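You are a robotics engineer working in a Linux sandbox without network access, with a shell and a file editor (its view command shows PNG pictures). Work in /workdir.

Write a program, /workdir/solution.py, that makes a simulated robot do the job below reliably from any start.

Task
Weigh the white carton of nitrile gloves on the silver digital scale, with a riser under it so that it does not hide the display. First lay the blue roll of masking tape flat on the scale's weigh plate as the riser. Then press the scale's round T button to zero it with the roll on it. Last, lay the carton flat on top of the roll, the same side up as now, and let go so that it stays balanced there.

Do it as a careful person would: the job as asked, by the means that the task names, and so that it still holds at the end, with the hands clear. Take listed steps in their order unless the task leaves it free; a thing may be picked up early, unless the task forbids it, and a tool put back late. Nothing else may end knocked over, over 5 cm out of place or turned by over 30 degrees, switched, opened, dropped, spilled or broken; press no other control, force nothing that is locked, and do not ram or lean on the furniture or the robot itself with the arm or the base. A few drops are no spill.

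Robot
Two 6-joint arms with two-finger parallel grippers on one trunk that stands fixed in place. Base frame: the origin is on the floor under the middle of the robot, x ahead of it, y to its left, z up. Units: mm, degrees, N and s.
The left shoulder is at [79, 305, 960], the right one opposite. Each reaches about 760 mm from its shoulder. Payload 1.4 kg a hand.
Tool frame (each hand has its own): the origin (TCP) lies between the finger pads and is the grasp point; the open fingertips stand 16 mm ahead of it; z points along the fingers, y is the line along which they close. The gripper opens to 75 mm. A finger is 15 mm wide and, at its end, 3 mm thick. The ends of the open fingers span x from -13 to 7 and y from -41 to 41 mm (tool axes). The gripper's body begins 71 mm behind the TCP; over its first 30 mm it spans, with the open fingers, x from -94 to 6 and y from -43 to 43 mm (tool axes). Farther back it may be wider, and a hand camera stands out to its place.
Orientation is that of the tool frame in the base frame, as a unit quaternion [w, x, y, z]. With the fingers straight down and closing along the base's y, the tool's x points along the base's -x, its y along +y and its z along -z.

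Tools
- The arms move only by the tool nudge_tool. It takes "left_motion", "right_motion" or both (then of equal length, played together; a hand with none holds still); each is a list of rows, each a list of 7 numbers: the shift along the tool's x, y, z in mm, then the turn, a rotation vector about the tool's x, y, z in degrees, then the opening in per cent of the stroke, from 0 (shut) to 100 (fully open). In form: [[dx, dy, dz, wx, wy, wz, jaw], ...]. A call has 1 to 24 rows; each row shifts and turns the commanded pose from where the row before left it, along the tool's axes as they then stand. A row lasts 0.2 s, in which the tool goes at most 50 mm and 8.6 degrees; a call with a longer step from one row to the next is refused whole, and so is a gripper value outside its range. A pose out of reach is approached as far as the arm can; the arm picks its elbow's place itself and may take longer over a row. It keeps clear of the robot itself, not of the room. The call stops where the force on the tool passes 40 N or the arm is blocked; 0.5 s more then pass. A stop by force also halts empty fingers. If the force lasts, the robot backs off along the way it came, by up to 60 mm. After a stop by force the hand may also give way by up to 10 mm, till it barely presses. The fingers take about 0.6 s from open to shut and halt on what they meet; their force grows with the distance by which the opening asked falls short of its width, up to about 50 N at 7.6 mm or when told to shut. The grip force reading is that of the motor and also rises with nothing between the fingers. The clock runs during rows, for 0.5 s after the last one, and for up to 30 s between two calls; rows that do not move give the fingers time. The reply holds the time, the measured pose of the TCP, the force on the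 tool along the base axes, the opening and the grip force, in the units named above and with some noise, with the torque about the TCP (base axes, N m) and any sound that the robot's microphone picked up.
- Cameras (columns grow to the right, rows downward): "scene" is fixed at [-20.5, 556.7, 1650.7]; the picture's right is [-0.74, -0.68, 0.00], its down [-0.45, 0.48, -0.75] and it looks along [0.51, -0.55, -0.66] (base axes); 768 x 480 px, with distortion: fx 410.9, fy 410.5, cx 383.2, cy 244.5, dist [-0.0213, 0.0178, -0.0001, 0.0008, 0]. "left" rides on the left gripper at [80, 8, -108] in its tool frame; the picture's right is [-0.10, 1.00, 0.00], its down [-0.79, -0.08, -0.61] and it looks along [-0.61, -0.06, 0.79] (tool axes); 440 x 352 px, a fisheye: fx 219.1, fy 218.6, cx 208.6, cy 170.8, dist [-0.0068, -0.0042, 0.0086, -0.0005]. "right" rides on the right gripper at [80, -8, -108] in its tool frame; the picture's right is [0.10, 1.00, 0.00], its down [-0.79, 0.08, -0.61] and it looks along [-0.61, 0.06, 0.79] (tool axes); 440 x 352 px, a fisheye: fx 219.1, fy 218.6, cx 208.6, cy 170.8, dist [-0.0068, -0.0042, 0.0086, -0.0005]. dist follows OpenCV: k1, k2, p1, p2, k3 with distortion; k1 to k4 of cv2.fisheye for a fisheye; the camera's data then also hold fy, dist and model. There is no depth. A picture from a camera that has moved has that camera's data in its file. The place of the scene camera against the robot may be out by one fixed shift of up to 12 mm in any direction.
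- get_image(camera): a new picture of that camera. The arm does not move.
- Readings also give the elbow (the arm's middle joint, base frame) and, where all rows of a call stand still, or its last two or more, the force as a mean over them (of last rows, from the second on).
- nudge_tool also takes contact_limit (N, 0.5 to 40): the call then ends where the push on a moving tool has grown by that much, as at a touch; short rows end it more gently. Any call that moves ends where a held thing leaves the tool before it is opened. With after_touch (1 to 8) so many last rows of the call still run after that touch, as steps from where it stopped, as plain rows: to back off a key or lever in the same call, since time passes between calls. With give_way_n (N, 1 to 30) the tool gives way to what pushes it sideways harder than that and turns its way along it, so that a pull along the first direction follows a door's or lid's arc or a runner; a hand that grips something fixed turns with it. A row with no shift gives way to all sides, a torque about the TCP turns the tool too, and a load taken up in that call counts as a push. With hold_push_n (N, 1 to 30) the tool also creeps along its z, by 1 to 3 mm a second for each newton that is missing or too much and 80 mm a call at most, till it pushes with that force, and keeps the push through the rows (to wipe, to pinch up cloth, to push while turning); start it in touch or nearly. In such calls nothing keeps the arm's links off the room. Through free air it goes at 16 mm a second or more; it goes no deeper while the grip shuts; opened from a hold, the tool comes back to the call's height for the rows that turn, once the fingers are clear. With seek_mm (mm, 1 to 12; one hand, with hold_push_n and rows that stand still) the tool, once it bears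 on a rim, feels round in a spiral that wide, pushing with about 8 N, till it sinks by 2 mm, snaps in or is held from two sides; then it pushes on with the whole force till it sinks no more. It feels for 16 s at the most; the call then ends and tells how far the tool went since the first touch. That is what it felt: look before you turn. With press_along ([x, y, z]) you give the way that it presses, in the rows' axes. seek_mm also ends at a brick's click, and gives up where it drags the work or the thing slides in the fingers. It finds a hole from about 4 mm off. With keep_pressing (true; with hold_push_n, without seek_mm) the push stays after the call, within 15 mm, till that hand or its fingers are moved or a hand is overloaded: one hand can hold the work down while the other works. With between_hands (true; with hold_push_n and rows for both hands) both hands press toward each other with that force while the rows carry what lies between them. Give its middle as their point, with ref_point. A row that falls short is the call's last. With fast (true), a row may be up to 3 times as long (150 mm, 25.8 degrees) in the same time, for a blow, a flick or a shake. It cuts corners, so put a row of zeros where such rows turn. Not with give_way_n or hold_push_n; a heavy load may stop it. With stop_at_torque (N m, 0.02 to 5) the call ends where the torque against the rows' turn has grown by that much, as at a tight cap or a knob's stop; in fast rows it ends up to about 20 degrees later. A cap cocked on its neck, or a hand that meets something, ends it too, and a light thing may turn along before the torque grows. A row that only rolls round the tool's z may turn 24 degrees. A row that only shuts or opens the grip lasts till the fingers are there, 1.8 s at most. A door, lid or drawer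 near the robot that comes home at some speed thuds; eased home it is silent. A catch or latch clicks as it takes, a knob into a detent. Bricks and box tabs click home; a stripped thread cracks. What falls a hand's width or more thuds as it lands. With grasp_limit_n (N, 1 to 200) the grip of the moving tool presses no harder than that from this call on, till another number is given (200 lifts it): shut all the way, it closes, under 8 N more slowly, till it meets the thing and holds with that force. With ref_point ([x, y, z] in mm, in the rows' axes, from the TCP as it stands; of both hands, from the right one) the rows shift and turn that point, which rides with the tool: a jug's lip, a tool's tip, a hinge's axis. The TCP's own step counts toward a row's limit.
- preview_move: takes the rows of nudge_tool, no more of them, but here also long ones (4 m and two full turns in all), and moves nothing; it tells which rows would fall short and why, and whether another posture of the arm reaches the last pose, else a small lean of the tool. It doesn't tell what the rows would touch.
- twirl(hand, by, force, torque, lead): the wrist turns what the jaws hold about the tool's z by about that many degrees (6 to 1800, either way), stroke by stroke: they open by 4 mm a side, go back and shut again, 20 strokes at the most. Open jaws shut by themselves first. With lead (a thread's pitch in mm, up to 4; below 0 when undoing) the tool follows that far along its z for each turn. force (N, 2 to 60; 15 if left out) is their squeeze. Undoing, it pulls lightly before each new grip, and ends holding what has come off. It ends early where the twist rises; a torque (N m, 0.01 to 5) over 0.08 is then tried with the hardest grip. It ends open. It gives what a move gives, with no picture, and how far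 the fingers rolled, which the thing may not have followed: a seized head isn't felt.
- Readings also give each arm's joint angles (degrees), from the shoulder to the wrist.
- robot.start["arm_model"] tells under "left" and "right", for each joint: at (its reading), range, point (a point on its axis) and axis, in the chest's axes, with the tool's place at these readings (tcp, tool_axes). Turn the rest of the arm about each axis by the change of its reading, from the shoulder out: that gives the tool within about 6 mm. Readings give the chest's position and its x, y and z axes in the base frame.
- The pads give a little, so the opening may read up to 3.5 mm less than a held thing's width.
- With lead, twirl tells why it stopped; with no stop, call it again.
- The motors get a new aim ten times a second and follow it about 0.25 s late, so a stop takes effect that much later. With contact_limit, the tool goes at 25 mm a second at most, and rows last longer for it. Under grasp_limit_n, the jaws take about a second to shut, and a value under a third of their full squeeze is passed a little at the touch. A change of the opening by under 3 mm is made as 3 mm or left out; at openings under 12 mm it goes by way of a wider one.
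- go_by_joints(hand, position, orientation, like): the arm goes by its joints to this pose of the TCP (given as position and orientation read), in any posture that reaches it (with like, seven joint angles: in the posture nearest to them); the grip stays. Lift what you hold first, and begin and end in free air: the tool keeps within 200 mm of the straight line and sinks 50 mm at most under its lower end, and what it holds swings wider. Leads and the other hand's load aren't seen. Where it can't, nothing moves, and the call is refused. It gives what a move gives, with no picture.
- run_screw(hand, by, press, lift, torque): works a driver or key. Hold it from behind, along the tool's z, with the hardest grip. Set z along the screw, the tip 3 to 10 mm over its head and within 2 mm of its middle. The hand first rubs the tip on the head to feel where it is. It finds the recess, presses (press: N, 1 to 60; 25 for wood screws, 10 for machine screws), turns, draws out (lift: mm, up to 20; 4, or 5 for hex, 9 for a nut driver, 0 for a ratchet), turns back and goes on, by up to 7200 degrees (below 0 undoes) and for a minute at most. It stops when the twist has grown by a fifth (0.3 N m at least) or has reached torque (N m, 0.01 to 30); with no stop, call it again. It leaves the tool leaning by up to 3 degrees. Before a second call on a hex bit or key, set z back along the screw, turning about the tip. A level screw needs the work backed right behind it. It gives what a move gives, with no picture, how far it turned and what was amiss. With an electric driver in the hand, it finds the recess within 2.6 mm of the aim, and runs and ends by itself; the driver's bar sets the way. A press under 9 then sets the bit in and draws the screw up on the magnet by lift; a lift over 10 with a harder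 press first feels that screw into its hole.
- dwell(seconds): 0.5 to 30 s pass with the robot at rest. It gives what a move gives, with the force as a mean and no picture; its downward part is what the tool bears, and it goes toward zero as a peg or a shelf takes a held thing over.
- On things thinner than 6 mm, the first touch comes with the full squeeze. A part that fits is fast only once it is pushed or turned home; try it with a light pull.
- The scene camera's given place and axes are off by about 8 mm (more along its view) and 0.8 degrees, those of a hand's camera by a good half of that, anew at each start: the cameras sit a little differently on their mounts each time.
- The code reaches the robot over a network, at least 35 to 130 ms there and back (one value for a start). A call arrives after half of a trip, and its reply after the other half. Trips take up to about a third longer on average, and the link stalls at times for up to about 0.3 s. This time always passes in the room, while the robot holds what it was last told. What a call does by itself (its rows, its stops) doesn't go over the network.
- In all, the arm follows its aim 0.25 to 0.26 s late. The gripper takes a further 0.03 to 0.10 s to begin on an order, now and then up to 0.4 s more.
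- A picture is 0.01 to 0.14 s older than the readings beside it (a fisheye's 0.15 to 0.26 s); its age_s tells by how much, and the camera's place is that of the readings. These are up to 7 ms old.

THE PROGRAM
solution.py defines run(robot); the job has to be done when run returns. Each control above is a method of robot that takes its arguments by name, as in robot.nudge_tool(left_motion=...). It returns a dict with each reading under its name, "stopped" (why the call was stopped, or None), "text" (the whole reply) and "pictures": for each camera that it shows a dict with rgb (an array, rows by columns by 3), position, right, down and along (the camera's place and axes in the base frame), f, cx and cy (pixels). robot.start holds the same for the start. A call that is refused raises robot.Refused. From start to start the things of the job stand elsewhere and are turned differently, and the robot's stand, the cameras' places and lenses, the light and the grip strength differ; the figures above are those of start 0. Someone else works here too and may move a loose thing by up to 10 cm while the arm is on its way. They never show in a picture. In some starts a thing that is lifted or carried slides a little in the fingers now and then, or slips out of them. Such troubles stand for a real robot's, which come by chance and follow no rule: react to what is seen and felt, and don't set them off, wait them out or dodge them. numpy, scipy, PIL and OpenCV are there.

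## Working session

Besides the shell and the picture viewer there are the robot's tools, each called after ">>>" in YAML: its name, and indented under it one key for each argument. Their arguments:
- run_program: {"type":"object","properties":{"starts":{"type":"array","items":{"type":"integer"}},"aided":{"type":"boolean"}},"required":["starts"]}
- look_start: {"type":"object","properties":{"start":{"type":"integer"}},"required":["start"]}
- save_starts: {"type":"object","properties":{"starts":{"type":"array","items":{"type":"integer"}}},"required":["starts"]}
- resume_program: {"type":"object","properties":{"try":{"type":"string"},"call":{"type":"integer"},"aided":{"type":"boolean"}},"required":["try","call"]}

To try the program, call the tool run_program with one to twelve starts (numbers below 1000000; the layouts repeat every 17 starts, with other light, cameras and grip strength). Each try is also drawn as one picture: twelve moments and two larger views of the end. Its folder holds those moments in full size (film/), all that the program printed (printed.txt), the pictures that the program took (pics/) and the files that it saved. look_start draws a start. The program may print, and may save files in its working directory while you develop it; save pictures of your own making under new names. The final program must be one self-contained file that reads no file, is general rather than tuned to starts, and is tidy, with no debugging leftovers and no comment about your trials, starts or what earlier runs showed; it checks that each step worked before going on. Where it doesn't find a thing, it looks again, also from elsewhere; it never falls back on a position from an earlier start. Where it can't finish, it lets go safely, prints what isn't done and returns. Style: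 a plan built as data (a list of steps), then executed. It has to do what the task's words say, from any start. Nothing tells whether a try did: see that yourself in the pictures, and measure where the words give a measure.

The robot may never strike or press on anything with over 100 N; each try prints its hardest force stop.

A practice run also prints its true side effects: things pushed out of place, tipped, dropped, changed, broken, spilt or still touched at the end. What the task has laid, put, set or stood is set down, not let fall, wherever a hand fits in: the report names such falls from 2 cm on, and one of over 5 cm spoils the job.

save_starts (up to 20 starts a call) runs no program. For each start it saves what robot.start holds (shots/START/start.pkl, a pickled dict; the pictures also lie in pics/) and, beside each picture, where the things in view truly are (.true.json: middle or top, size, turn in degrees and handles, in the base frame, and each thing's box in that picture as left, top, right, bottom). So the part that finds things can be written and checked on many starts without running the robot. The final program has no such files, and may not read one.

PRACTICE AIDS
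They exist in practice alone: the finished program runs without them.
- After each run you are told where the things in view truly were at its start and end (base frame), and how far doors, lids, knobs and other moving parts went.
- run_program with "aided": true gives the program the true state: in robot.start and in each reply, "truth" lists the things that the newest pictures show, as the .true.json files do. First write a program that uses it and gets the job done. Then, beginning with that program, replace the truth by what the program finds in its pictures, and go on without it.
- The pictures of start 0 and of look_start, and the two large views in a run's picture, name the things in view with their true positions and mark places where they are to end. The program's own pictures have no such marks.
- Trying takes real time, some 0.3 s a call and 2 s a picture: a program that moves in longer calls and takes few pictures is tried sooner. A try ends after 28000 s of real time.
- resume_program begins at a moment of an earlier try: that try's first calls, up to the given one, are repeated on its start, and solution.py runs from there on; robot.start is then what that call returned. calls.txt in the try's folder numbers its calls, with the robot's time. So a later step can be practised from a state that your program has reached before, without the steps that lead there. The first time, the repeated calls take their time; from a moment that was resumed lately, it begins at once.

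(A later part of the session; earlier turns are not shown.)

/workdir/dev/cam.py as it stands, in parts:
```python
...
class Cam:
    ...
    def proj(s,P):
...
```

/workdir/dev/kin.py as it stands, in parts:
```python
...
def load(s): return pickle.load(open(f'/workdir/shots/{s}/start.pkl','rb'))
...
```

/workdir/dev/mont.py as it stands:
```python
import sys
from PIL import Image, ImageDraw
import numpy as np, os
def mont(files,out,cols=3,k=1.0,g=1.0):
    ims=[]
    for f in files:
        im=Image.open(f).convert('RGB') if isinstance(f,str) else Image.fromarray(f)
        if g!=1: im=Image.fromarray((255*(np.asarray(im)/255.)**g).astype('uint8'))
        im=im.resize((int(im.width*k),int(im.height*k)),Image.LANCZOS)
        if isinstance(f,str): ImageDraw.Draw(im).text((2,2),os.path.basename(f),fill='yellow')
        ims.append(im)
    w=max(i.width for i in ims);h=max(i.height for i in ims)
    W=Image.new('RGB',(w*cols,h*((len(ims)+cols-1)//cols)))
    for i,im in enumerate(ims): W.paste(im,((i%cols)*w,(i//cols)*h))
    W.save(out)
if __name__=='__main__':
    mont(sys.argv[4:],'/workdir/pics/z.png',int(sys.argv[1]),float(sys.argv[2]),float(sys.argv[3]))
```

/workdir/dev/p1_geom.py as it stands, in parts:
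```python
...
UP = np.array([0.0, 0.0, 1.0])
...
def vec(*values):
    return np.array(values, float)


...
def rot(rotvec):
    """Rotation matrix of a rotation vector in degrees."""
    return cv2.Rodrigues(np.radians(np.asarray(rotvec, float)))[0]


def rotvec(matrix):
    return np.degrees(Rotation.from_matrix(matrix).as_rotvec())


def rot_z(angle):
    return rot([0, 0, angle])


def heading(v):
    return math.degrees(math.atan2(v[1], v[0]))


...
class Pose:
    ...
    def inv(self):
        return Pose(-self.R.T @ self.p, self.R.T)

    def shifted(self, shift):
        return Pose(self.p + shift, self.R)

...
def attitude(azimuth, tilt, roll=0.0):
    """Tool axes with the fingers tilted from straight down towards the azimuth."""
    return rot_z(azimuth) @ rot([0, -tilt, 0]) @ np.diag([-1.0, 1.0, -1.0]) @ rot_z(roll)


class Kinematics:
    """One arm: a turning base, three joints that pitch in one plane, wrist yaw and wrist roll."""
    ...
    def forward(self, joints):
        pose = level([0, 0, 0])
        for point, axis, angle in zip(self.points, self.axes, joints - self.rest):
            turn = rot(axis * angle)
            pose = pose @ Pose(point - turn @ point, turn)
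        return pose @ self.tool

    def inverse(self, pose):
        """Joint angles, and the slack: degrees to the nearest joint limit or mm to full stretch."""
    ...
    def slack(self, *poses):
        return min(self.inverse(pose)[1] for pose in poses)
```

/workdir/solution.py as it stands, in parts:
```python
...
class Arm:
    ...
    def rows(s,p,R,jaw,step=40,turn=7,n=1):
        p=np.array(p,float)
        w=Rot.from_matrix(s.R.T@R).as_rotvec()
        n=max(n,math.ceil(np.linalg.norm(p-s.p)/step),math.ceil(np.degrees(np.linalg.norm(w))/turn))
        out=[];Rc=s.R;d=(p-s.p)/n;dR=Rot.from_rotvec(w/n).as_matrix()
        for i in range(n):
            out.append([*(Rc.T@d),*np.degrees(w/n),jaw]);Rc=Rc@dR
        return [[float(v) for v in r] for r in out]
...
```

View /workdir/pics/z.png

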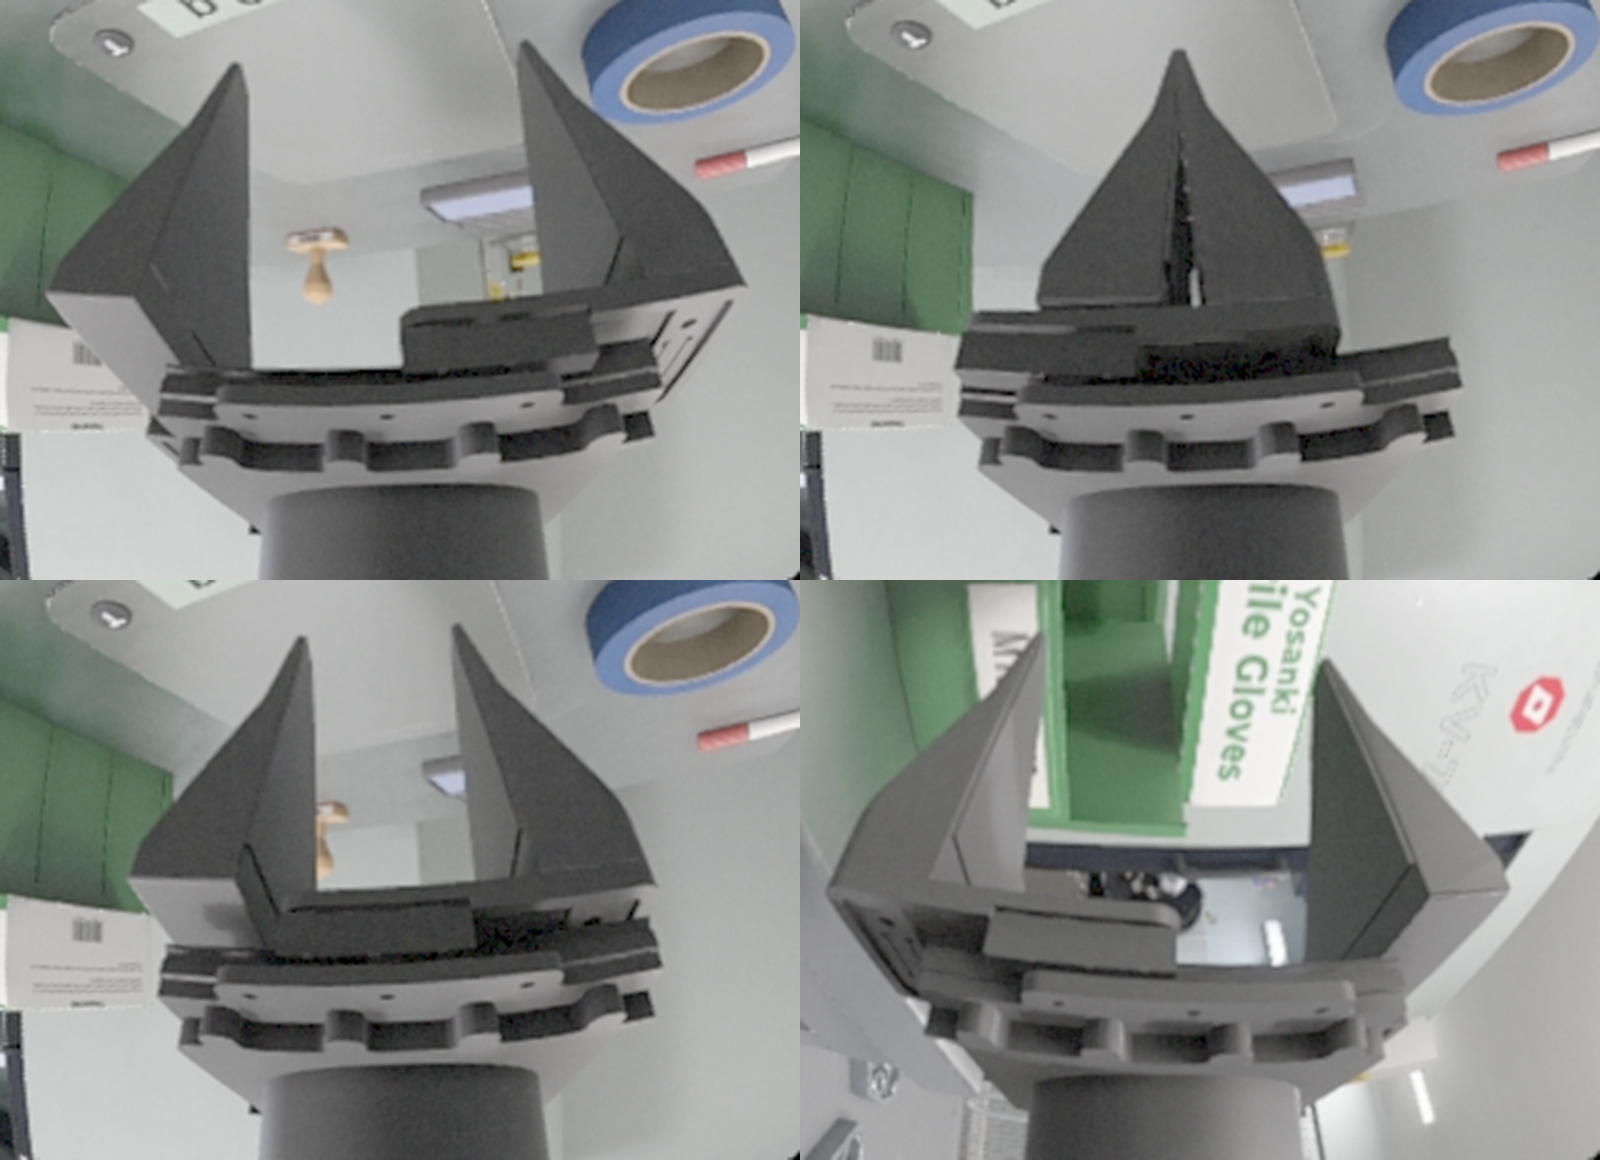

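```bash
cd /workdir/dev; cat > t2.py <<'EOF'
from cam import *;import pickle
from p1_geom import *
L=pickle.load(open('../runs/002_start0/log.pkl','rb'))
from kin import load
S=load(0)
def q2R(q): return Rotation.from_quat([q[1],q[2],q[3],q[0]]).as_matrix()
for h in('left','right'):
    T=Pose(vec(*S[h+'_position']),q2R(S[h+'_orientation']));c=Cam(S['pictures'][h])
    print(h,T.inv()(c.t).round(1),(T.R.T@c.R).T.round(3))
T=Pose(vec(*S['left_position']),q2R(S['left_orientation']));c=Cam(S['pictures']['left']);c.t=T.inv()(c.t);c.R=T.R.T@c.R
def px(u,v): return [(u+.5)/2.5-.5+60,(v+.5)/2.5-.5+120]
def tri(name,obs,sg):
    r=least_squares(lambda P:np.concatenate([c.proj(P+[0,sg*w/2,0])-px(*uv) for w,uv in obs]),[0,0,0]);print(name,r.x.round(1),r.fun.round(1))
tri('ltip',[(75,(237,65)),(38.1,(303,57))],-1)
tri('rtip',[(75,(524,42)),(38.1,(457,45))],1)
r=least_squares(lambda P:np.concatenate([c.proj(P+[0,y,0])-px(*uv) for y,uv in [(-39,(237,65)),(-20.5,(303,57)),(0,(379,50)),(20.5,(457,45)),(39,(524,42))]]),[0,0,0]);print('tips',r.x,r.fun.round(1))
tri('l outer base',[(75,(48,295)),(38.1,(131,298)),(0,(237,303))],-1)
tri('l inner base',[(75,(137,297)),(38.1,(237,299))],-1)
tri('r outer base',[(75,(745,286)),(38.1,(657,304)),(0,(540,332))],1)
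tri('r outer knee',[(75,(712,212)),(38.1,(620,220)),(0,(508,228))],1)
tri('r pad end',[(75,(623,238)),(38.1,(522,249))],1)
tri('l neck',[(75,(203,112)),(38.1,(275,108)),(0,(357,108))],-1)
EOF
python3 t2.py
```

```text
left [  79.7    8.3 -107.7] [[-0.098  0.995  0.001]
 [-0.787 -0.077 -0.612]
 [-0.609 -0.061  0.791]]
right [  79.6   -8.1 -106.8] [[ 0.098  0.995 -0.002]
 [-0.787  0.076 -0.613]
 [-0.609  0.061  0.79 ]]
ltip [ 8.7  1.8 17.4] [-0.  -0.2  0.   0.2]
rtip [ 7.1  4.7 19.7] [-0.  -0.3  0.   0.3]
tips [ 8.04340092  2.95221009 18.36524539] [ 0.1 -0.2 -0.   0.3  0.1  0.4 -0.2 -0.   0.1 -0.6]
l outer base [ 10.9 -19.9 -60.3] [-0.2 -0.1  0.2  0.7 -0.1 -0.6]
l inner base [  9.7  -1.4 -58.9] [-0.   0.1 -0.  -0.1]
r outer base [  7.8  26.5 -66.1] [ 1.   1.  -0.9  1.6  0.2 -2.4]
r outer knee [ 13.3  23.4 -51.5] [-0.2 -2.1 -0.3  0.   0.3  1.9]
r pad end [  7.6   7.3 -50.7] [-0.  -0.3  0.   0.3]
l neck [ 7.9 -2.6 -4.5] [-0.   1.6  0.3  0.6 -0.3 -2.1]
```

```bash
cd /workdir
cat > dev/lib1.py <<'EOF'

import pickle
def q2R(q): return Rotation.from_quat([q[1],q[2],q[3],q[0]]).as_matrix()
LOG=[]
class Arm:
    def __init__(s,robot,hand,state):
        s.robot=robot;s.hand=hand;s.state=state;s.kin=Kinematics(robot.start,hand);s.jaw=100
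    def get(s,k): return s.state[s.hand+'_'+k]
    @property
    def pose(s): return Pose(vec(*s.get('position')),q2R(s.get('orientation')))
    def path(s,goal,joints=False,step=40,turn=7):
        a=s.pose
        if joints:
            qa,qb=s.kin.inverse(a)[0],s.kin.inverse(goal)[0]
            f=lambda t:s.kin.forward(qa+t*(qb-qa))
        else:
            w=rotvec(goal.R@a.R.T)
            f=lambda t:Pose(a.p+t*(goal.p-a.p),rot(w*t)@a.R)
        n=1
        while True:
            P=[a]+[f(i/n) for i in range(1,n)]+[goal]
            D=[x.inv()@y for x,y in zip(P,P[1:])]
            if all(np.linalg.norm(d.p)<=step and np.linalg.norm(rotvec(d.R))<=turn for d in D): return [[*map(float,d.p),*map(float,rotvec(d.R)),s.jaw] for d in D]
            n+=1
    def send(s,rows,**kw):
        for i in range(0,len(rows),24):
            r=s.robot.nudge_tool(**{s.hand+'_motion':rows[i:i+24]},**kw);s.state.clear();s.state.update(r)
            if r['stopped']: break
        return r
    def move(s,goal=None,jaw=None,joints=False,step=40,turn=7,still=0,**kw):
        goal=goal or s.pose
        if jaw is not None: s.jaw=jaw
        sl=s.kin.slack(goal)
        r=s.send(s.path(goal,joints,step,turn)+[[0,0,0,0,0,0,s.jaw]]*still,**kw)
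        m=s.pose
        print(s.hand,'to',goal.p.round(1),'sl %.0f'%sl,'err',(m.p-goal.p).round(1),rotvec(m.R@goal.R.T).round(1),'F',s.get('contact_force'),s.get('wrist_torque'),'w',s.get('gripper_width'),s.get('finger_force'),r['stopped'],[k+str(v) for k,v in r.items() if 'reach' in k],'t',r['t'])
        return r
def snap(robot,cam,state,tag=''):
    r=robot.get_image(camera=cam);r['tag']=tag;r['cam']=cam;r['state']={k:v for k,v in state.items() if k not in('pictures','truth')};LOG.append(r);return r
def save():
    pickle.dump(LOG,open('log.pkl','wb'))
def things(r): return {t['name']:t for t in r['truth']}
def rise(a):
    p=a.pose;sg=1 if a.hand=='left' else -1
    if p.p[2]<1000: a.move(Pose(vec(p.p[0],p.p[1],1010),p.R))
    a.move(Pose(vec(330,sg*340,1130),attitude(0,35)),joints=True)
EOF
cat > dev/e2.py <<'EOF'
def run(robot):
    st=dict(robot.start);L=Arm(robot,'left',st);R=Arm(robot,'right',st)
    T=things(robot.start)
    ring=vec(*T['masking tape']['centre']);pan=vec(*T['digital scale pan']['top']);box=vec(*T['box of nitrile gloves']['centre']);btn=pan+[-104,-55,3]
    rise(L);rise(R)
    snap(robot,'scene',st,'ready');snap(robot,'left',st,'ready');snap(robot,'right',st,'ready')
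    for tag,c in(('ring',ring),('scale',pan+[0,0,12])):
        az=heading(c-L.kin.base)-15;A=attitude(az,42)
        g=Pose(c+47*A[:,1]+[0,0,10],A)
        for back,up in((60,90),(20,45)):
            p=g.shifted(-back*rot_z(az)[:,0]+up*UP)
            while L.kin.slack(p)<2: p=p.shifted(-10*rot_z(az+15)[:,0])
            L.move(p,jaw=70,joints=True);snap(robot,'left',st,tag)
    rise(L)
    az=heading(btn-R.kin.base);A=attitude(az,40)
    R.move(Pose(btn+[-110,0,150],A),jaw=0,joints=True);snap(robot,'right',st,'button')
    R.move(Pose(btn+[-25,0,55],A),jaw=0,joints=True);snap(robot,'right',st,'button')
    R.move(Pose(btn+[-110,0,150],A),jaw=100,joints=True)
    for psi,roll in((15,-90),(0,90)):
        A=attitude(psi,86,roll)
        g=Pose(box+[-35,52,0],A)
        R.move(Pose(box+[-170,30,10],attitude(psi,80,0)),joints=True)
        for back in(130,70):
            R.move(g.shifted(-back*A[:,2]),joints=True);snap(robot,'right',st,'carton')
    snap(robot,'scene',st,'end')
    save()
EOF
cat dev/p1_geom.py dev/lib1.py dev/e2.py > solution.py
```

```text
(no output)
```

>>> run_program:
  starts: [2]
  aided: true

```text
start 2: the program ran to its end; ended at 34 s after 32 calls; force stops 0; side effects: none; picture: runs/003_start2/film.png
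truly, at the start (base frame, mm): masking tape middle [572.0, 141.0, 952.0], turned -157.0 degrees; digital scale pan top [588.0, -40.0, 958.0], turned -90.0 degrees; digital scale tare button middle [484.0, -95.0, 959.0], slid to -0.0 (shut 0.0, open 2.0); box of nitrile gloves middle [590.0, -270.0, 1098.0], turned -90.0 degrees; bolt middle [516.0, -303.0, 958.0], turned 82.0 degrees; bolt middle [529.0, -303.0, 953.0], turned 95.0 degrees; bolt middle [537.0, -299.0, 961.0], turned 78.0 degrees; bolt middle [516.0, -241.0, 960.0], turned -96.0 degrees; bolt middle [562.0, -302.0, 953.0], turned 66.0 degrees; bolt middle [528.0, -237.0, 953.0], turned -94.0 degrees; bolt middle [572.0, -305.0, 958.0], turned 86.0 degrees; bolt middle [538.0, -238.0, 960.0], turned -97.0 degrees; bolt middle [560.0, -237.0, 953.0], turned -70.0 degrees; bolt middle [592.0, -303.0, 953.0], turned 86.0 degrees; bolt middle [575.0, -236.0, 956.0], turned -89.0 degrees; bolt middle [606.0, -302.0, 953.0], turned 97.0 degrees
truly, at the end (base frame, mm): masking tape middle [572.0, 141.0, 952.0], turned -157.0 degrees; digital scale pan top [588.0, -40.0, 958.0], turned -90.0 degrees; digital scale tare button middle [484.0, -95.0, 959.0], slid to -0.0 (shut 0.0, open 2.0); box of nitrile gloves middle [590.0, -270.0, 1098.0], turned -90.0 degrees; bolt middle [516.0, -241.0, 960.0], turned -96.0 degrees; bolt middle [538.0, -238.0, 960.0], turned -97.0 degrees; bolt middle [528.0, -237.0, 953.0], turned -94.0 degrees; bolt middle [560.0, -237.0, 953.0], turned -70.0 degrees; bolt middle [516.0, -303.0, 958.0], turned 82.0 degrees; bolt middle [537.0, -299.0, 961.0], turned 78.0 degrees; parts bin middle [590.0, -270.0, 1002.0], turned -90.0 degrees; bolt middle [575.0, -236.0, 956.0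], turned -89.0 degrees; bolt middle [529.0, -303.0, 953.0], turned 95.0 degrees; bolt middle [589.0, -237.0, 953.0], turned -105.0 degrees; bolt middle [599.0, -239.0, 959.0], turned -112.0 degrees; bolt middle [562.0, -302.0, 953.0], turned 66.0 degrees
truly, parts that move: digital scale tare button slides from 0 (shut) to 2 (open) mm: -0 at the start, -0 to -0 on the way, -0 at the end
 [ 298.6  377.4 1010. ] sl 7 err [ 0.1  0.1 -4.7] [-0.2  0.7 -0.1] F [-0.2, -0.1, -2.3] [-0.01, -0.05, 0.02] w 75.1 0.1 None [] t 1.4
left to [ 330.  340. 1130.] sl 14 err [-1.8  1.9  1. ] [0.3 0.6 0.2] F [-1.1, 0.9, -3.3] [0.06, -0.04, -0.02] w 75.1 0.1 None [] t 2.9
right to [ 292.6 -376.4 1010. ] sl 6 err [-1.3  1.4 -4.1] [ 0.1  0.3 -0. ] F [-4.2, 1.2, -4.5] [-0.01, -0.05, 0.01] w 75.1 0.0 None [] t 4.3
right to [ 330. -340. 1130.] sl 14 err [-1.1 -3.4  2.2] [-0.3  0.8 -0.1] F [-1.0, -1.1, -2.9] [-0.09, -0.03, 0.01] w 75.1 0.0 None [] t 6.0
left to [ 546.4  212.8 1052. ] sl 36 err [0.2 1.7 8. ] [ 0.1 -0.9  0.6] F [-2.2, 1.3, -0.7] [0.05, 0.1, 0.04] w 52.9 0.1 None [] t 8.3
left to [ 580.2  191.4 1007. ] sl 43 err [ 1.7 -3.1  4.7] [-0.2 -0.9 -0.8] F [-11.6, 2.2, -4.1] [-0.05, -0.08, -0.05] w 52.9 0.0 None [] t 9.3
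left to [ 540.5   63.1 1070. ] sl 6 err [-1.7 -2.8 -7.3] [0.3 1.2 0.3] F [1.2, 0.0, -1.0] [-0.02, 0.02, -0.02] w 52.9 0.1 None [] t 10.9
left to [ 567.3   33.5 1025. ] sl 3 err [ 3.9  2.8 11.8] [-0.9 -1.8 -0.3] F [-9.1, 4.7, -4.8] [-0.05, -0.09, -0.03] w 52.9 0.1 None [] t 11.9
left to [ 330.  340. 1130.] sl 14 err [ 4.8 -6.   7.2] [ 0.8 -0.2 -0.3] F [-1.2, -0.1, 1.2] [-0.01, -0.08, -0.09] w 52.9 0.0 None [] t 15.0
right to [ 374.  -95. 1111.] sl 28 err [-3.5 -0.2  1.3] [-0.1 -0.8  0.6] F [-2.9, -2.2, -3.0] [-0.03, 0.08, 0.09] w 0.0 45.7 None [] t 17.1
right to [ 459.  -95. 1016.] sl 49 err [2.8 3.  8. ] [ 0.4 -0.9 -0.6] F [-0.5, 0.3, 2.8] [-0.07, 0.04, -0.09] w 0.0 46.1 None [] t 18.5
right to [ 374.  -95. 1111.] sl 28 err [ 5.1 -1.8 -9.8] [-0.2  1.   0.4] F [-1.1, -1.0, -2.1] [0.06, 0.01, 0.11] w 75.1 0.1 None [] t 19.9
right to [ 420. -240. 1108.] sl 42 err [-0.8  0.6  7.1] [ 0.4 -0.1 -0.6] F [1.3, 1.3, 3.3] [0.04, 0.14, -0.07] w 75.1 0.1 None [] t 21.9
right to [ 429.7 -251.6 1107.1] sl 26 err [-0.9 -0.8 -0.9] [-0.1  0.1  0.2] F [0.3, -1.7, 2.8] [-0.06, 0.07, 0.08] w 75.1 0.2 None [] t 25.3
right to [ 487.5 -236.1 1102.9] sl 28 err [-3.9 -0.2 -3.7] [-0.2  0.6  0.4] F [-5.0, -3.0, -1.5] [0.0, 0.11, 0.04] w 75.1 0.1 None [] t 26.3
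right to [ 420. -240. 1108.] sl 42 err [ 4.1  0.6 -2.3] [-0.2 -0.6 -0.1] F [0.4, -0.7, -2.7] [-0.05, -0.07, 0.04] w 75.1 0.0 None [] t 29.8
right to [ 425.3 -218.  1107.1] sl 26 err [0.1 0.6 5.2] [-0.4  0.1 -0.4] F [1.3, 1.2, 1.0] [-0.04, 0.03, -0.04] w 75.1 0.0 None [] t 32.9
right to [ 485.2 -218.  1102.9] sl 27 err [-5.  -0.9 -4.6] [ 0.   0.2 -0. ] F [-4.8, 1.2, -0.9] [-0.04, 0.12, 0.0] w 75.1 0.1 None [] t 33.9
```

```bash
cd /workdir/runs/003_start2/pics; ls | grep png | tr '\n' ' '; python3 ../../../dev/mont.py 4 0.9 0.9 $(ls *_left.png *_right.png | grep -v ^000)
```

```text
000_left.png 000_right.png 000_scene.png 006_scene.png 007_left.png 008_right.png 010_left.png 012_left.png 014_left.png 017_left.png 021_right.png 023_right.png 028_right.png 030_right.png 034_right.png 036_right.png 037_scene.png 
```

View /workdir/pics/z.png

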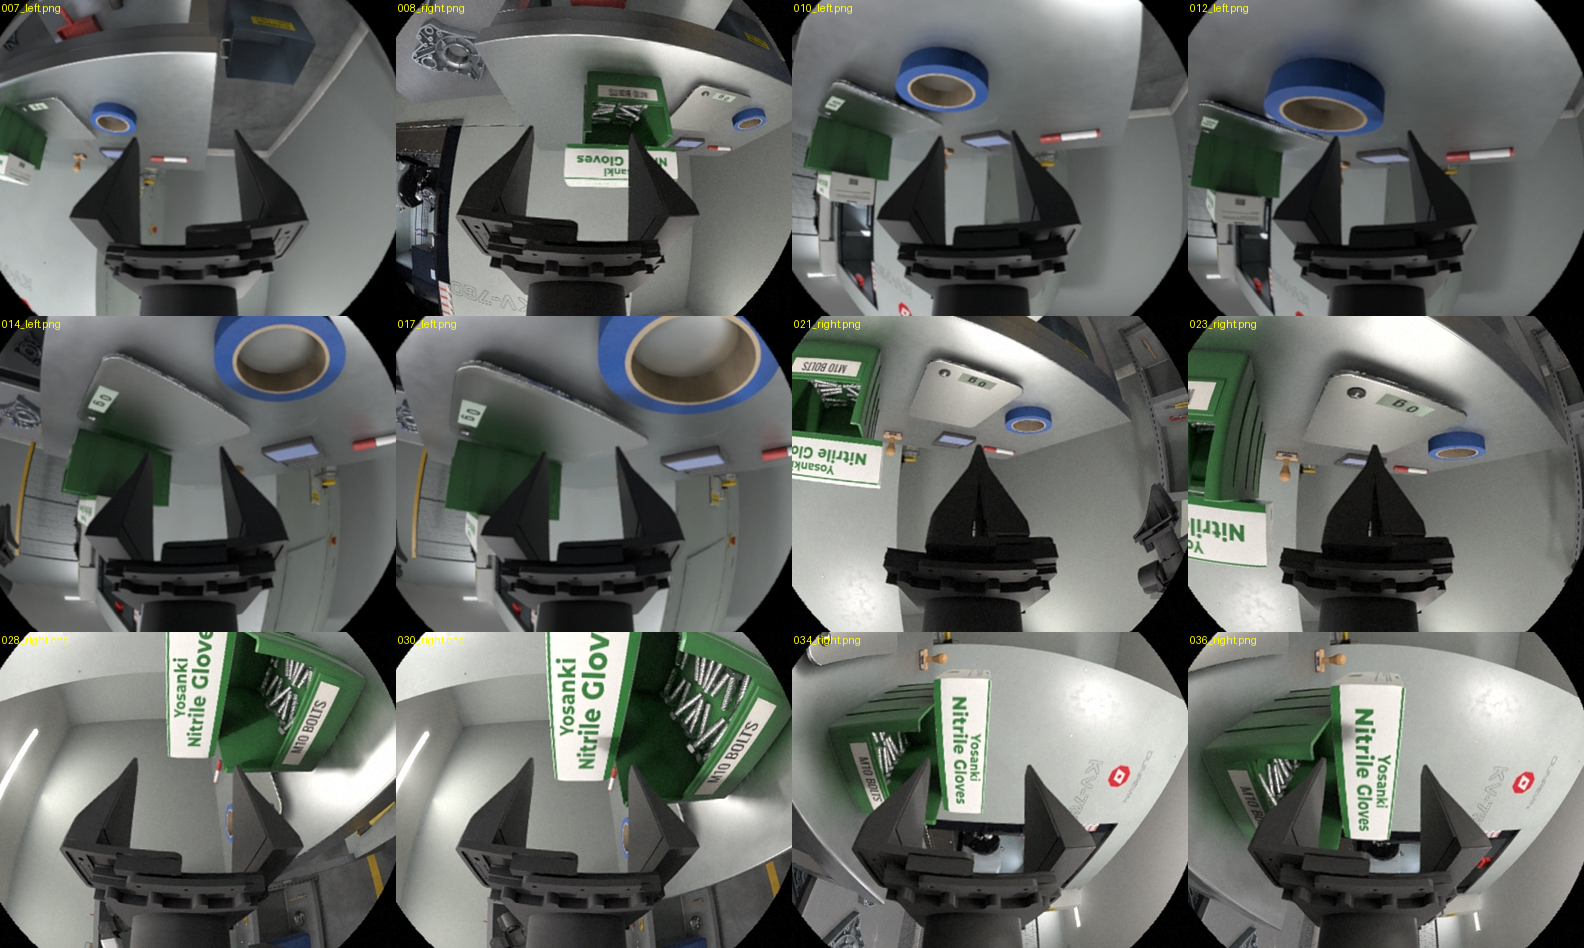

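```bash
cd /workdir; cat > dev/e2.py <<'EOF'
def run(robot):
    st=dict(robot.start);L=Arm(robot,'left',st);R=Arm(robot,'right',st)
    import builtins
    global print
    print=lambda *a:None
    T=things(robot.start)
    ring=vec(*T['masking tape']['centre']);pan=vec(*T['digital scale pan']['top']);box=vec(*T['box of nitrile gloves']['centre']);btn=pan+[-104,-55,3]
    rise(L);rise(R)
    snap(robot,'scene',st,'ready');snap(robot,'left',st,'ready');snap(robot,'right',st,'ready')
    for tag,c in(('ring',ring),('scale',pan+[0,0,12])):
        az=heading(c-L.kin.base)+(-15 if tag=='ring' else 15);A=attitude(az,44)
        g=Pose(c+47*A[:,1]+[0,0,10],A)
        for back,up in((60,90),(10,50)):
            p=g.shifted(-back*rot_z(az)[:,0]+up*UP)
            while L.kin.slack(p)<2: p=p.shifted(-10*rot_z(heading(c-L.kin.base))[:,0])
            L.move(p,jaw=70,joints=True);snap(robot,'left',st,tag)
    rise(L)
    az=heading(btn-R.kin.base);A=attitude(az,40)
    R.move(Pose(btn+[-110,0,150],A),jaw=0,joints=True);snap(robot,'right',st,'button')
    R.move(Pose(btn+[-5,0,45],A),jaw=0,joints=True);snap(robot,'right',st,'button')
    R.move(Pose(btn+[-110,0,150],A),jaw=100,joints=True)
    A=attitude(15,86,-90)
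    g=Pose(box+[-35,52,0],A)
    R.move(Pose(box+[-170,30,10],attitude(15,80,0)),joints=True)
    for back in(130,65):
        R.move(g.shifted(-back*A[:,2]),joints=True);snap(robot,'right',st,'carton')
    save()
EOF
cat dev/p1_geom.py dev/lib1.py dev/e2.py > solution.py
```

```text
(no output)
```

>>> run_program:
  starts: [3,4,6,8,14,16]
  aided: true

```text
start 3: the program ran to its end; ended at 28 s after 26 calls; force stops 0; side effects: none; picture: runs/004_start3/film.png
truly, at the start (base frame, mm): masking tape middle [506.0, 324.0, 952.0], turned -45.0 degrees; digital scale pan top [588.0, 131.0, 958.0], turned -90.0 degrees; digital scale tare button middle [484.0, 76.0, 959.0], slid to -0.0 (shut 0.0, open 2.0); box of nitrile gloves middle [590.0, -170.0, 1098.0], turned -90.0 degrees; bolt middle [516.0, -203.0, 958.0], turned 82.0 degrees; bolt middle [529.0, -203.0, 953.0], turned 95.0 degrees; bolt middle [537.0, -199.0, 961.0], turned 78.0 degrees; bolt middle [562.0, -202.0, 953.0], turned 66.0 degrees; bolt middle [572.0, -205.0, 958.0], turned 86.0 degrees; bolt middle [516.0, -141.0, 960.0], turned -96.0 degrees; bolt middle [592.0, -203.0, 953.0], turned 86.0 degrees; bolt middle [606.0, -202.0, 953.0], turned 97.0 degrees; raw timing cover middle [228.0, -684.0, 735.0], turned -93.0 degrees; digital scale middle [570.0, 131.0, 949.0], turned -90.0 degrees; bolt middle [621.0, -202.0, 953.0], turned 107.0 degrees; parts bin middle [590.0, -170.0, 1002.0], turned -90.0 degrees
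truly, at the end (base frame, mm): masking tape middle [506.0, 324.0, 952.0], turned -45.0 degrees; digital scale pan top [588.0, 131.0, 958.0], turned -90.0 degrees; digital scale tare button middle [484.0, 76.0, 959.0], slid to -0.0 (shut 0.0, open 2.0); box of nitrile gloves middle [590.0, -170.0, 1098.0], turned -90.0 degrees; bolt middle [516.0, -141.0, 960.0], turned -96.0 degrees; bolt middle [538.0, -138.0, 960.0], turned -97.0 degrees; bolt middle [497.0, -138.0, 953.0], turned -109.0 degrees; bolt middle [528.0, -137.0, 953.0], turned -94.0 degrees; bolt middle [537.0, -199.0, 961.0], turned 78.0 degrees; bolt middle [560.0, -137.0, 953.0], turned -70.0 degrees; bolt middle [516.0, -203.0, 958.0], turned 82.0 degrees; parts bin middle [590.0, -170.0, 1002.0], turned -90.0 degrees; bolt middle [575.0, -136.0, 956.0], turned -89.0 degrees; bolt middle [529.0, -203.0, 953.0], turned 95.0 degrees; bolt middle [589.0, -137.0, 953.0], turned -105.0 degrees; bolt middle [562.0, -202.0, 953.0], turned 66.0 degrees
truly, parts that move: digital scale tare button slides from 0 (shut) to 2 (open) mm: -0 at the start, -0 to -0 on the way, -0 at the end

start 4: the program ran to its end; ended at 26 s after 24 calls; force stops 0; side effects: none; picture: runs/004_start4/film.png
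truly, at the start (base frame, mm): masking tape middle [608.0, 220.0, 952.0], turned 80.0 degrees; digital scale pan top [538.0, -18.0, 958.0], turned -90.0 degrees; digital scale tare button middle [434.0, -73.0, 959.0], slid to -0.0 (shut 0.0, open 2.0); box of nitrile gloves middle [540.0, -320.0, 1098.0], turned -90.0 degrees; bolt middle [452.0, -353.0, 953.0], turned 75.0 degrees; bolt middle [466.0, -353.0, 958.0], turned 82.0 degrees; bolt middle [479.0, -353.0, 953.0], turned 95.0 degrees; bolt middle [487.0, -349.0, 961.0], turned 78.0 degrees; bolt middle [447.0, -288.0, 953.0], turned -109.0 degrees; bolt middle [466.0, -291.0, 960.0], turned -96.0 degrees; bolt middle [512.0, -352.0, 953.0], turned 66.0 degrees; bolt middle [478.0, -287.0, 953.0], turned -94.0 degrees; bolt middle [522.0, -355.0, 958.0], turned 86.0 degrees; bolt middle [488.0, -288.0, 960.0], turned -97.0 degrees; bolt middle [542.0, -353.0, 953.0], turned 86.0 degrees; bolt middle [510.0, -287.0, 953.0], turned -70.0 degrees
truly, at the end (base frame, mm): masking tape middle [566.0, 165.0, 952.0], turned 76.0 degrees; digital scale pan top [538.0, -18.0, 958.0], turned -90.0 degrees; digital scale tare button middle [434.0, -73.0, 959.0], slid to -0.0 (shut 0.0, open 2.0); box of nitrile gloves middle [540.0, -320.0, 1098.0], turned -90.0 degrees; bolt middle [466.0, -291.0, 960.0], turned -96.0 degrees; bolt middle [488.0, -288.0, 960.0], turned -97.0 degrees; bolt middle [478.0, -287.0, 953.0], turned -94.0 degrees; bolt middle [487.0, -349.0, 961.0], turned 78.0 degrees; bolt middle [510.0, -287.0, 953.0], turned -70.0 degrees; parts bin middle [540.0, -320.0, 1002.0], turned -90.0 degrees; bolt middle [466.0, -353.0, 958.0], turned 82.0 degrees; bolt middle [452.0, -353.0, 953.0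], turned 75.0 degrees; bolt middle [525.0, -286.0, 956.0], turned -89.0 degrees; bolt middle [479.0, -353.0, 953.0], turned 95.0 degrees; bolt middle [539.0, -287.0, 953.0], turned -105.0 degrees; bolt middle [512.0, -352.0, 953.0], turned 66.0 degrees
truly, parts that move: digital scale tare button slides from 0 (shut) to 2 (open) mm: -0 at the start, -0 to -0 on the way, -0 at the end

start 6: the program ran to its end; ended at 28 s after 26 calls; force stops 0; side effects: none; picture: runs/004_start6/film.png
truly, at the start (base frame, mm): masking tape middle [618.0, 379.0, 952.0], turned -141.0 degrees; digital scale pan top [599.0, 90.0, 958.0], turned -90.0 degrees; digital scale tare button middle [495.0, 35.0, 959.0], slid to -0.0 (shut 0.0, open 2.0); box of nitrile gloves middle [690.0, -170.0, 1098.0], turned -90.0 degrees; bolt middle [629.0, -203.0, 953.0], turned 95.0 degrees; digital scale middle [581.0, 90.0, 949.0], turned -90.0 degrees; bolt middle [637.0, -199.0, 961.0], turned 78.0 degrees; bolt middle [662.0, -202.0, 953.0], turned 66.0 degrees; bolt middle [672.0, -205.0, 958.0], turned 86.0 degrees; bolt middle [692.0, -203.0, 953.0], turned 86.0 degrees; raw timing cover middle [328.0, -684.0, 735.0], turned -93.0 degrees; bolt middle [706.0, -202.0, 953.0], turned 97.0 degrees; parts bin middle [690.0, -170.0, 1002.0], turned -90.0 degrees; bolt middle [721.0, -202.0, 953.0], turned 107.0 degrees; chip brush middle [80.0, -630.0, 759.0], turned -87.0 degrees
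truly, at the end (base frame, mm): masking tape middle [618.0, 379.0, 952.0], turned -141.0 degrees; digital scale pan top [599.0, 90.0, 958.0], turned -90.0 degrees; digital scale tare button middle [495.0, 35.0, 959.0], slid to -0.0 (shut 0.0, open 2.0); box of nitrile gloves middle [690.0, -170.0, 1098.0], turned -90.0 degrees; bolt middle [616.0, -141.0, 960.0], turned -96.0 degrees; bolt middle [638.0, -138.0, 960.0], turned -97.0 degrees; bolt middle [628.0, -137.0, 953.0], turned -94.0 degrees; bolt middle [637.0, -199.0, 961.0], turned 78.0 degrees; bolt middle [616.0, -203.0, 958.0], turned 82.0 degrees; bolt middle [660.0, -137.0, 953.0], turned -70.0 degrees; parts bin middle [690.0, -170.0, 1002.0], turned -90.0 degrees; bolt middle [675.0, -136.0, 956.0], turned -89.0 degrees; bolt middle [629.0, -203.0, 953.0], turned 95.0 degrees; bolt middle [689.0, -137.0, 953.0], turned -105.0 degrees; bolt middle [662.0, -202.0, 953.0], turned 66.0 degrees; bolt middle [699.0, -139.0, 959.0], turned -112.0 degrees
truly, parts that move: digital scale tare button slides from 0 (shut) to 2 (open) mm: -0 at the start, -0 to -0 on the way, -0 at the end

start 8: the program ran to its end; ended at 25 s after 24 calls; force stops 0; side effects: glove box is still touched; picture: runs/004_start8/film.png
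truly, at the start (base frame, mm): masking tape middle [569.0, 210.0, 952.0], turned 63.0 degrees; digital scale pan top [503.0, -10.0, 958.0], turned -90.0 degrees; digital scale tare button middle [399.0, -65.0, 959.0], slid to -0.0 (shut 0.0, open 2.0); box of nitrile gloves middle [540.0, -270.0, 1098.0], turned -90.0 degrees; bolt middle [452.0, -303.0, 953.0], turned 75.0 degrees; bolt middle [466.0, -303.0, 958.0], turned 82.0 degrees; bolt middle [479.0, -303.0, 953.0], turned 95.0 degrees; bolt middle [487.0, -299.0, 961.0], turned 78.0 degrees; bolt middle [512.0, -302.0, 953.0], turned 66.0 degrees; bolt middle [447.0, -238.0, 953.0], turned -109.0 degrees; bolt middle [522.0, -305.0, 958.0], turned 86.0 degrees; bolt middle [466.0, -241.0, 960.0], turned -96.0 degrees; bolt middle [478.0, -237.0, 953.0], turned -94.0 degrees; bolt middle [488.0, -238.0, 960.0], turned -97.0 degrees; bolt middle [542.0, -303.0, 953.0], turned 86.0 degrees; bolt middle [510.0, -237.0, 953.0], turned -70.0 degrees
truly, at the end (base frame, mm): masking tape middle [569.0, 210.0, 952.0], turned 63.0 degrees; digital scale pan top [503.0, -10.0, 958.0], turned -90.0 degrees; digital scale tare button middle [399.0, -65.0, 959.0], slid to -0.0 (shut 0.0, open 2.0); box of nitrile gloves middle [545.0, -269.0, 1098.0], turned -92.0 degrees; bolt middle [466.0, -241.0, 960.0], turned -96.0 degrees; bolt middle [488.0, -238.0, 960.0], turned -97.0 degrees; bolt middle [447.0, -238.0, 953.0], turned -109.0 degrees; bolt middle [478.0, -237.0, 953.0], turned -94.0 degrees; bolt middle [510.0, -237.0, 953.0], turned -70.0 degrees; bolt middle [487.0, -299.0, 961.0], turned 78.0 degrees; parts bin middle [540.0, -270.0, 1002.0], turned -90.0 degrees; bolt middle [466.0, -303.0, 958.0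], turned 82.0 degrees; bolt middle [525.0, -236.0, 956.0], turned -89.0 degrees; bolt middle [452.0, -303.0, 953.0], turned 75.0 degrees; bolt middle [479.0, -303.0, 953.0], turned 95.0 degrees; bolt middle [539.0, -237.0, 953.0], turned -105.0 degrees
truly, parts that move: digital scale tare button slides from 0 (shut) to 2 (open) mm: -0 at the start, -0 to -0 on the way, -0 at the end

start 14: the program ran to its end; ended at 28 s after 26 calls; force stops 0; side effects: none; picture: runs/004_start14/film.png
truly, at the start (base frame, mm): masking tape middle [711.0, 111.0, 952.0], turned -38.0 degrees; digital scale pan top [676.0, -160.0, 958.0], turned -90.0 degrees; digital scale tare button middle [572.0, -215.0, 959.0], slid to -0.0 (shut 0.0, open 2.0); box of nitrile gloves middle [640.0, -420.0, 1098.0], turned -90.0 degrees; bolt middle [547.0, -388.0, 953.0], turned -109.0 degrees; bolt middle [566.0, -391.0, 960.0], turned -96.0 degrees; bolt middle [578.0, -387.0, 953.0], turned -94.0 degrees; bolt middle [552.0, -453.0, 953.0], turned 75.0 degrees; bolt middle [588.0, -388.0, 960.0], turned -97.0 degrees; bolt middle [566.0, -453.0, 958.0], turned 82.0 degrees; bolt middle [610.0, -387.0, 953.0], turned -70.0 degrees; bolt middle [625.0, -386.0, 956.0], turned -89.0 degrees; bolt middle [639.0, -387.0, 953.0], turned -105.0 degrees; bolt middle [649.0, -389.0, 959.0], turned -112.0 degrees; parts bin middle [640.0, -420.0, 1002.0], turned -90.0 degrees; digital scale middle [658.0, -160.0, 949.0], turned -90.0 degrees
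truly, at the end (base frame, mm): masking tape middle [711.0, 111.0, 952.0], turned -38.0 degrees; digital scale pan top [676.0, -160.0, 958.0], turned -90.0 degrees; digital scale tare button middle [572.0, -215.0, 959.0], slid to -0.0 (shut 0.0, open 2.0); box of nitrile gloves middle [640.0, -420.0, 1098.0], turned -90.0 degrees; bolt middle [566.0, -391.0, 960.0], turned -96.0 degrees; bolt middle [588.0, -388.0, 960.0], turned -97.0 degrees; bolt middle [547.0, -388.0, 953.0], turned -109.0 degrees; bolt middle [578.0, -387.0, 953.0], turned -94.0 degrees; bolt middle [610.0, -387.0, 953.0], turned -70.0 degrees; bolt middle [587.0, -449.0, 961.0], turned 78.0 degrees; parts bin middle [640.0, -420.0, 1002.0], turned -90.0 degrees; bolt middle [566.0, -453.0, 958.0], turned 82.0 degrees; bolt middle [552.0, -453.0, 953.0], turned 75.0 degrees; bolt middle [625.0, -386.0, 956.0], turned -89.0 degrees; bolt middle [579.0, -453.0, 953.0], turned 95.0 degrees; bolt middle [639.0, -387.0, 953.0], turned -105.0 degrees
truly, parts that move: digital scale tare button slides from 0 (shut) to 2 (open) mm: -0 at the start, -0 to -0 on the way, -0 at the end

start 16: the program ran to its end; ended at 27 s after 26 calls; force stops 0; side effects: none; picture: runs/004_start16/film.png
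truly, at the start (base frame, mm): masking tape middle [573.0, 248.0, 952.0], turned -7.0 degrees; digital scale pan top [688.0, 42.0, 958.0], turned -90.0 degrees; digital scale tare button middle [584.0, -13.0, 959.0], slid to -0.0 (shut 0.0, open 2.0); box of nitrile gloves middle [690.0, -270.0, 1098.0], turned -90.0 degrees; bolt middle [637.0, -299.0, 961.0], turned 78.0 degrees; bolt middle [638.0, -238.0, 960.0], turned -97.0 degrees; bolt middle [662.0, -302.0, 953.0], turned 66.0 degrees; bolt middle [660.0, -237.0, 953.0], turned -70.0 degrees; bolt middle [672.0, -305.0, 958.0], turned 86.0 degrees; bolt middle [675.0, -236.0, 956.0], turned -89.0 degrees; bolt middle [689.0, -237.0, 953.0], turned -105.0 degrees; parts bin middle [690.0, -270.0, 1002.0], turned -90.0 degrees; bolt middle [699.0, -239.0, 959.0], turned -112.0 degrees; bolt middle [722.0, -237.0, 953.0], turned -86.0 degrees
truly, at the end (base frame, mm): masking tape middle [573.0, 248.0, 952.0], turned -7.0 degrees; digital scale pan top [688.0, 42.0, 958.0], turned -90.0 degrees; digital scale tare button middle [584.0, -13.0, 959.0], slid to -0.0 (shut 0.0, open 2.0); box of nitrile gloves middle [690.0, -270.0, 1098.0], turned -90.0 degrees; bolt middle [616.0, -241.0, 960.0], turned -96.0 degrees; bolt middle [638.0, -238.0, 960.0], turned -97.0 degrees; bolt middle [628.0, -237.0, 953.0], turned -94.0 degrees; bolt middle [637.0, -299.0, 961.0], turned 78.0 degrees; bolt middle [660.0, -237.0, 953.0], turned -70.0 degrees; bolt middle [616.0, -303.0, 958.0], turned 82.0 degrees; parts bin middle [690.0, -270.0, 1002.0], turned -90.0 degrees; bolt middle [675.0, -236.0, 956.0], turned -89.0 degrees; bolt middle [629.0, -303.0, 953.0], turned 95.0 degrees; bolt middle [689.0, -237.0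, 953.0], turned -105.0 degrees; bolt middle [699.0, -239.0, 959.0], turned -112.0 degrees; bolt middle [662.0, -302.0, 953.0], turned 66.0 degrees
truly, parts that move: digital scale tare button slides from 0 (shut) to 2 (open) mm: -0 at the start, -0 to -0 on the way, -0 at the end
```

>>> save_starts:
  starts: [17,18,19,20,21,22,23,24,25,26,27,28,29,30,31,32,33,34,35,36]

```text
shots/17: start.pkl, pics/000_scene.true.json, pics/000_right.true.json, pics/000_left.true.json
shots/18: start.pkl, pics/000_scene.true.json, pics/000_right.true.json, pics/000_left.true.json
shots/19: start.pkl, pics/000_scene.true.json, pics/000_right.true.json, pics/000_left.true.json
shots/20: start.pkl, pics/000_scene.true.json, pics/000_right.true.json, pics/000_left.true.json
shots/21: start.pkl, pics/000_scene.true.json, pics/000_right.true.json, pics/000_left.true.json
shots/22: start.pkl, pics/000_scene.true.json, pics/000_right.true.json, pics/000_left.true.json
shots/23: start.pkl, pics/000_scene.true.json, pics/000_right.true.json, pics/000_left.true.json
shots/24: start.pkl, pics/000_scene.true.json, pics/000_right.true.json, pics/000_left.true.json
shots/25: start.pkl, pics/000_scene.true.json, pics/000_right.true.json, pics/000_left.true.json
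shots/26: start.pkl, pics/000_scene.true.json, pics/000_right.true.json, pics/000_left.true.json
shots/27: start.pkl, pics/000_scene.true.json, pics/000_right.true.json, pics/000_left.true.json
shots/28: start.pkl, pics/000_scene.true.json, pics/000_right.true.json, pics/000_left.true.json
shots/29: start.pkl, pics/000_scene.true.json, pics/000_right.true.json, pics/000_left.true.json
shots/30: start.pkl, pics/000_scene.true.json, pics/000_right.true.json, pics/000_left.true.json
shots/31: start.pkl, pics/000_scene.true.json, pics/000_right.true.json, pics/000_left.true.json
shots/32: start.pkl, pics/000_scene.true.json, pics/000_right.true.json, pics/000_left.true.json
shots/33: start.pkl, pics/000_scene.true.json, pics/000_right.true.json, pics/000_left.true.json
shots/34: start.pkl, pics/000_scene.true.json, pics/000_right.true.json, pics/000_left.true.json
shots/35: start.pkl, pics/000_scene.true.json, pics/000_right.true.json, pics/000_left.true.json
shots/36: start.pkl, pics/000_scene.true.json, pics/000_right.true.json, pics/000_left.true.json
```

>>> save_starts:
  starts: [37,38,39,40,41,42,43,44,45,46,47,48,49,50,51,52,53,54,55,56]

```text
shots/37: start.pkl, pics/000_scene.true.json, pics/000_right.true.json, pics/000_left.true.json
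shots/38: start.pkl, pics/000_scene.true.json, pics/000_right.true.json, pics/000_left.true.json
shots/39: start.pkl, pics/000_scene.true.json, pics/000_right.true.json, pics/000_left.true.json
shots/40: start.pkl, pics/000_scene.true.json, pics/000_right.true.json, pics/000_left.true.json
shots/41: start.pkl, pics/000_scene.true.json, pics/000_right.true.json, pics/000_left.true.json
shots/42: start.pkl, pics/000_scene.true.json, pics/000_right.true.json, pics/000_left.true.json
shots/43: start.pkl, pics/000_scene.true.json, pics/000_right.true.json, pics/000_left.true.json
shots/44: start.pkl, pics/000_scene.true.json, pics/000_right.true.json, pics/000_left.true.json
shots/45: start.pkl, pics/000_scene.true.json, pics/000_right.true.json, pics/000_left.true.json
shots/46: start.pkl, pics/000_scene.true.json, pics/000_right.true.json, pics/000_left.true.json
shots/47: start.pkl, pics/000_scene.true.json, pics/000_right.true.json, pics/000_left.true.json
shots/48: start.pkl, pics/000_scene.true.json, pics/000_right.true.json, pics/000_left.true.json
shots/49: start.pkl, pics/000_scene.true.json, pics/000_right.true.json, pics/000_left.true.json
shots/50: start.pkl, pics/000_scene.true.json, pics/000_right.true.json, pics/000_left.true.json
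shots/51: start.pkl, pics/000_scene.true.json, pics/000_right.true.json, pics/000_left.true.json
shots/52: start.pkl, pics/000_scene.true.json, pics/000_right.true.json, pics/000_left.true.json
shots/53: start.pkl, pics/000_scene.true.json, pics/000_right.true.json, pics/000_left.true.json
shots/54: start.pkl, pics/000_scene.true.json, pics/000_right.true.json, pics/000_left.true.json
shots/55: start.pkl, pics/000_scene.true.json, pics/000_right.true.json, pics/000_left.true.json
shots/56: start.pkl, pics/000_scene.true.json, pics/000_right.true.json, pics/000_left.true.json
```

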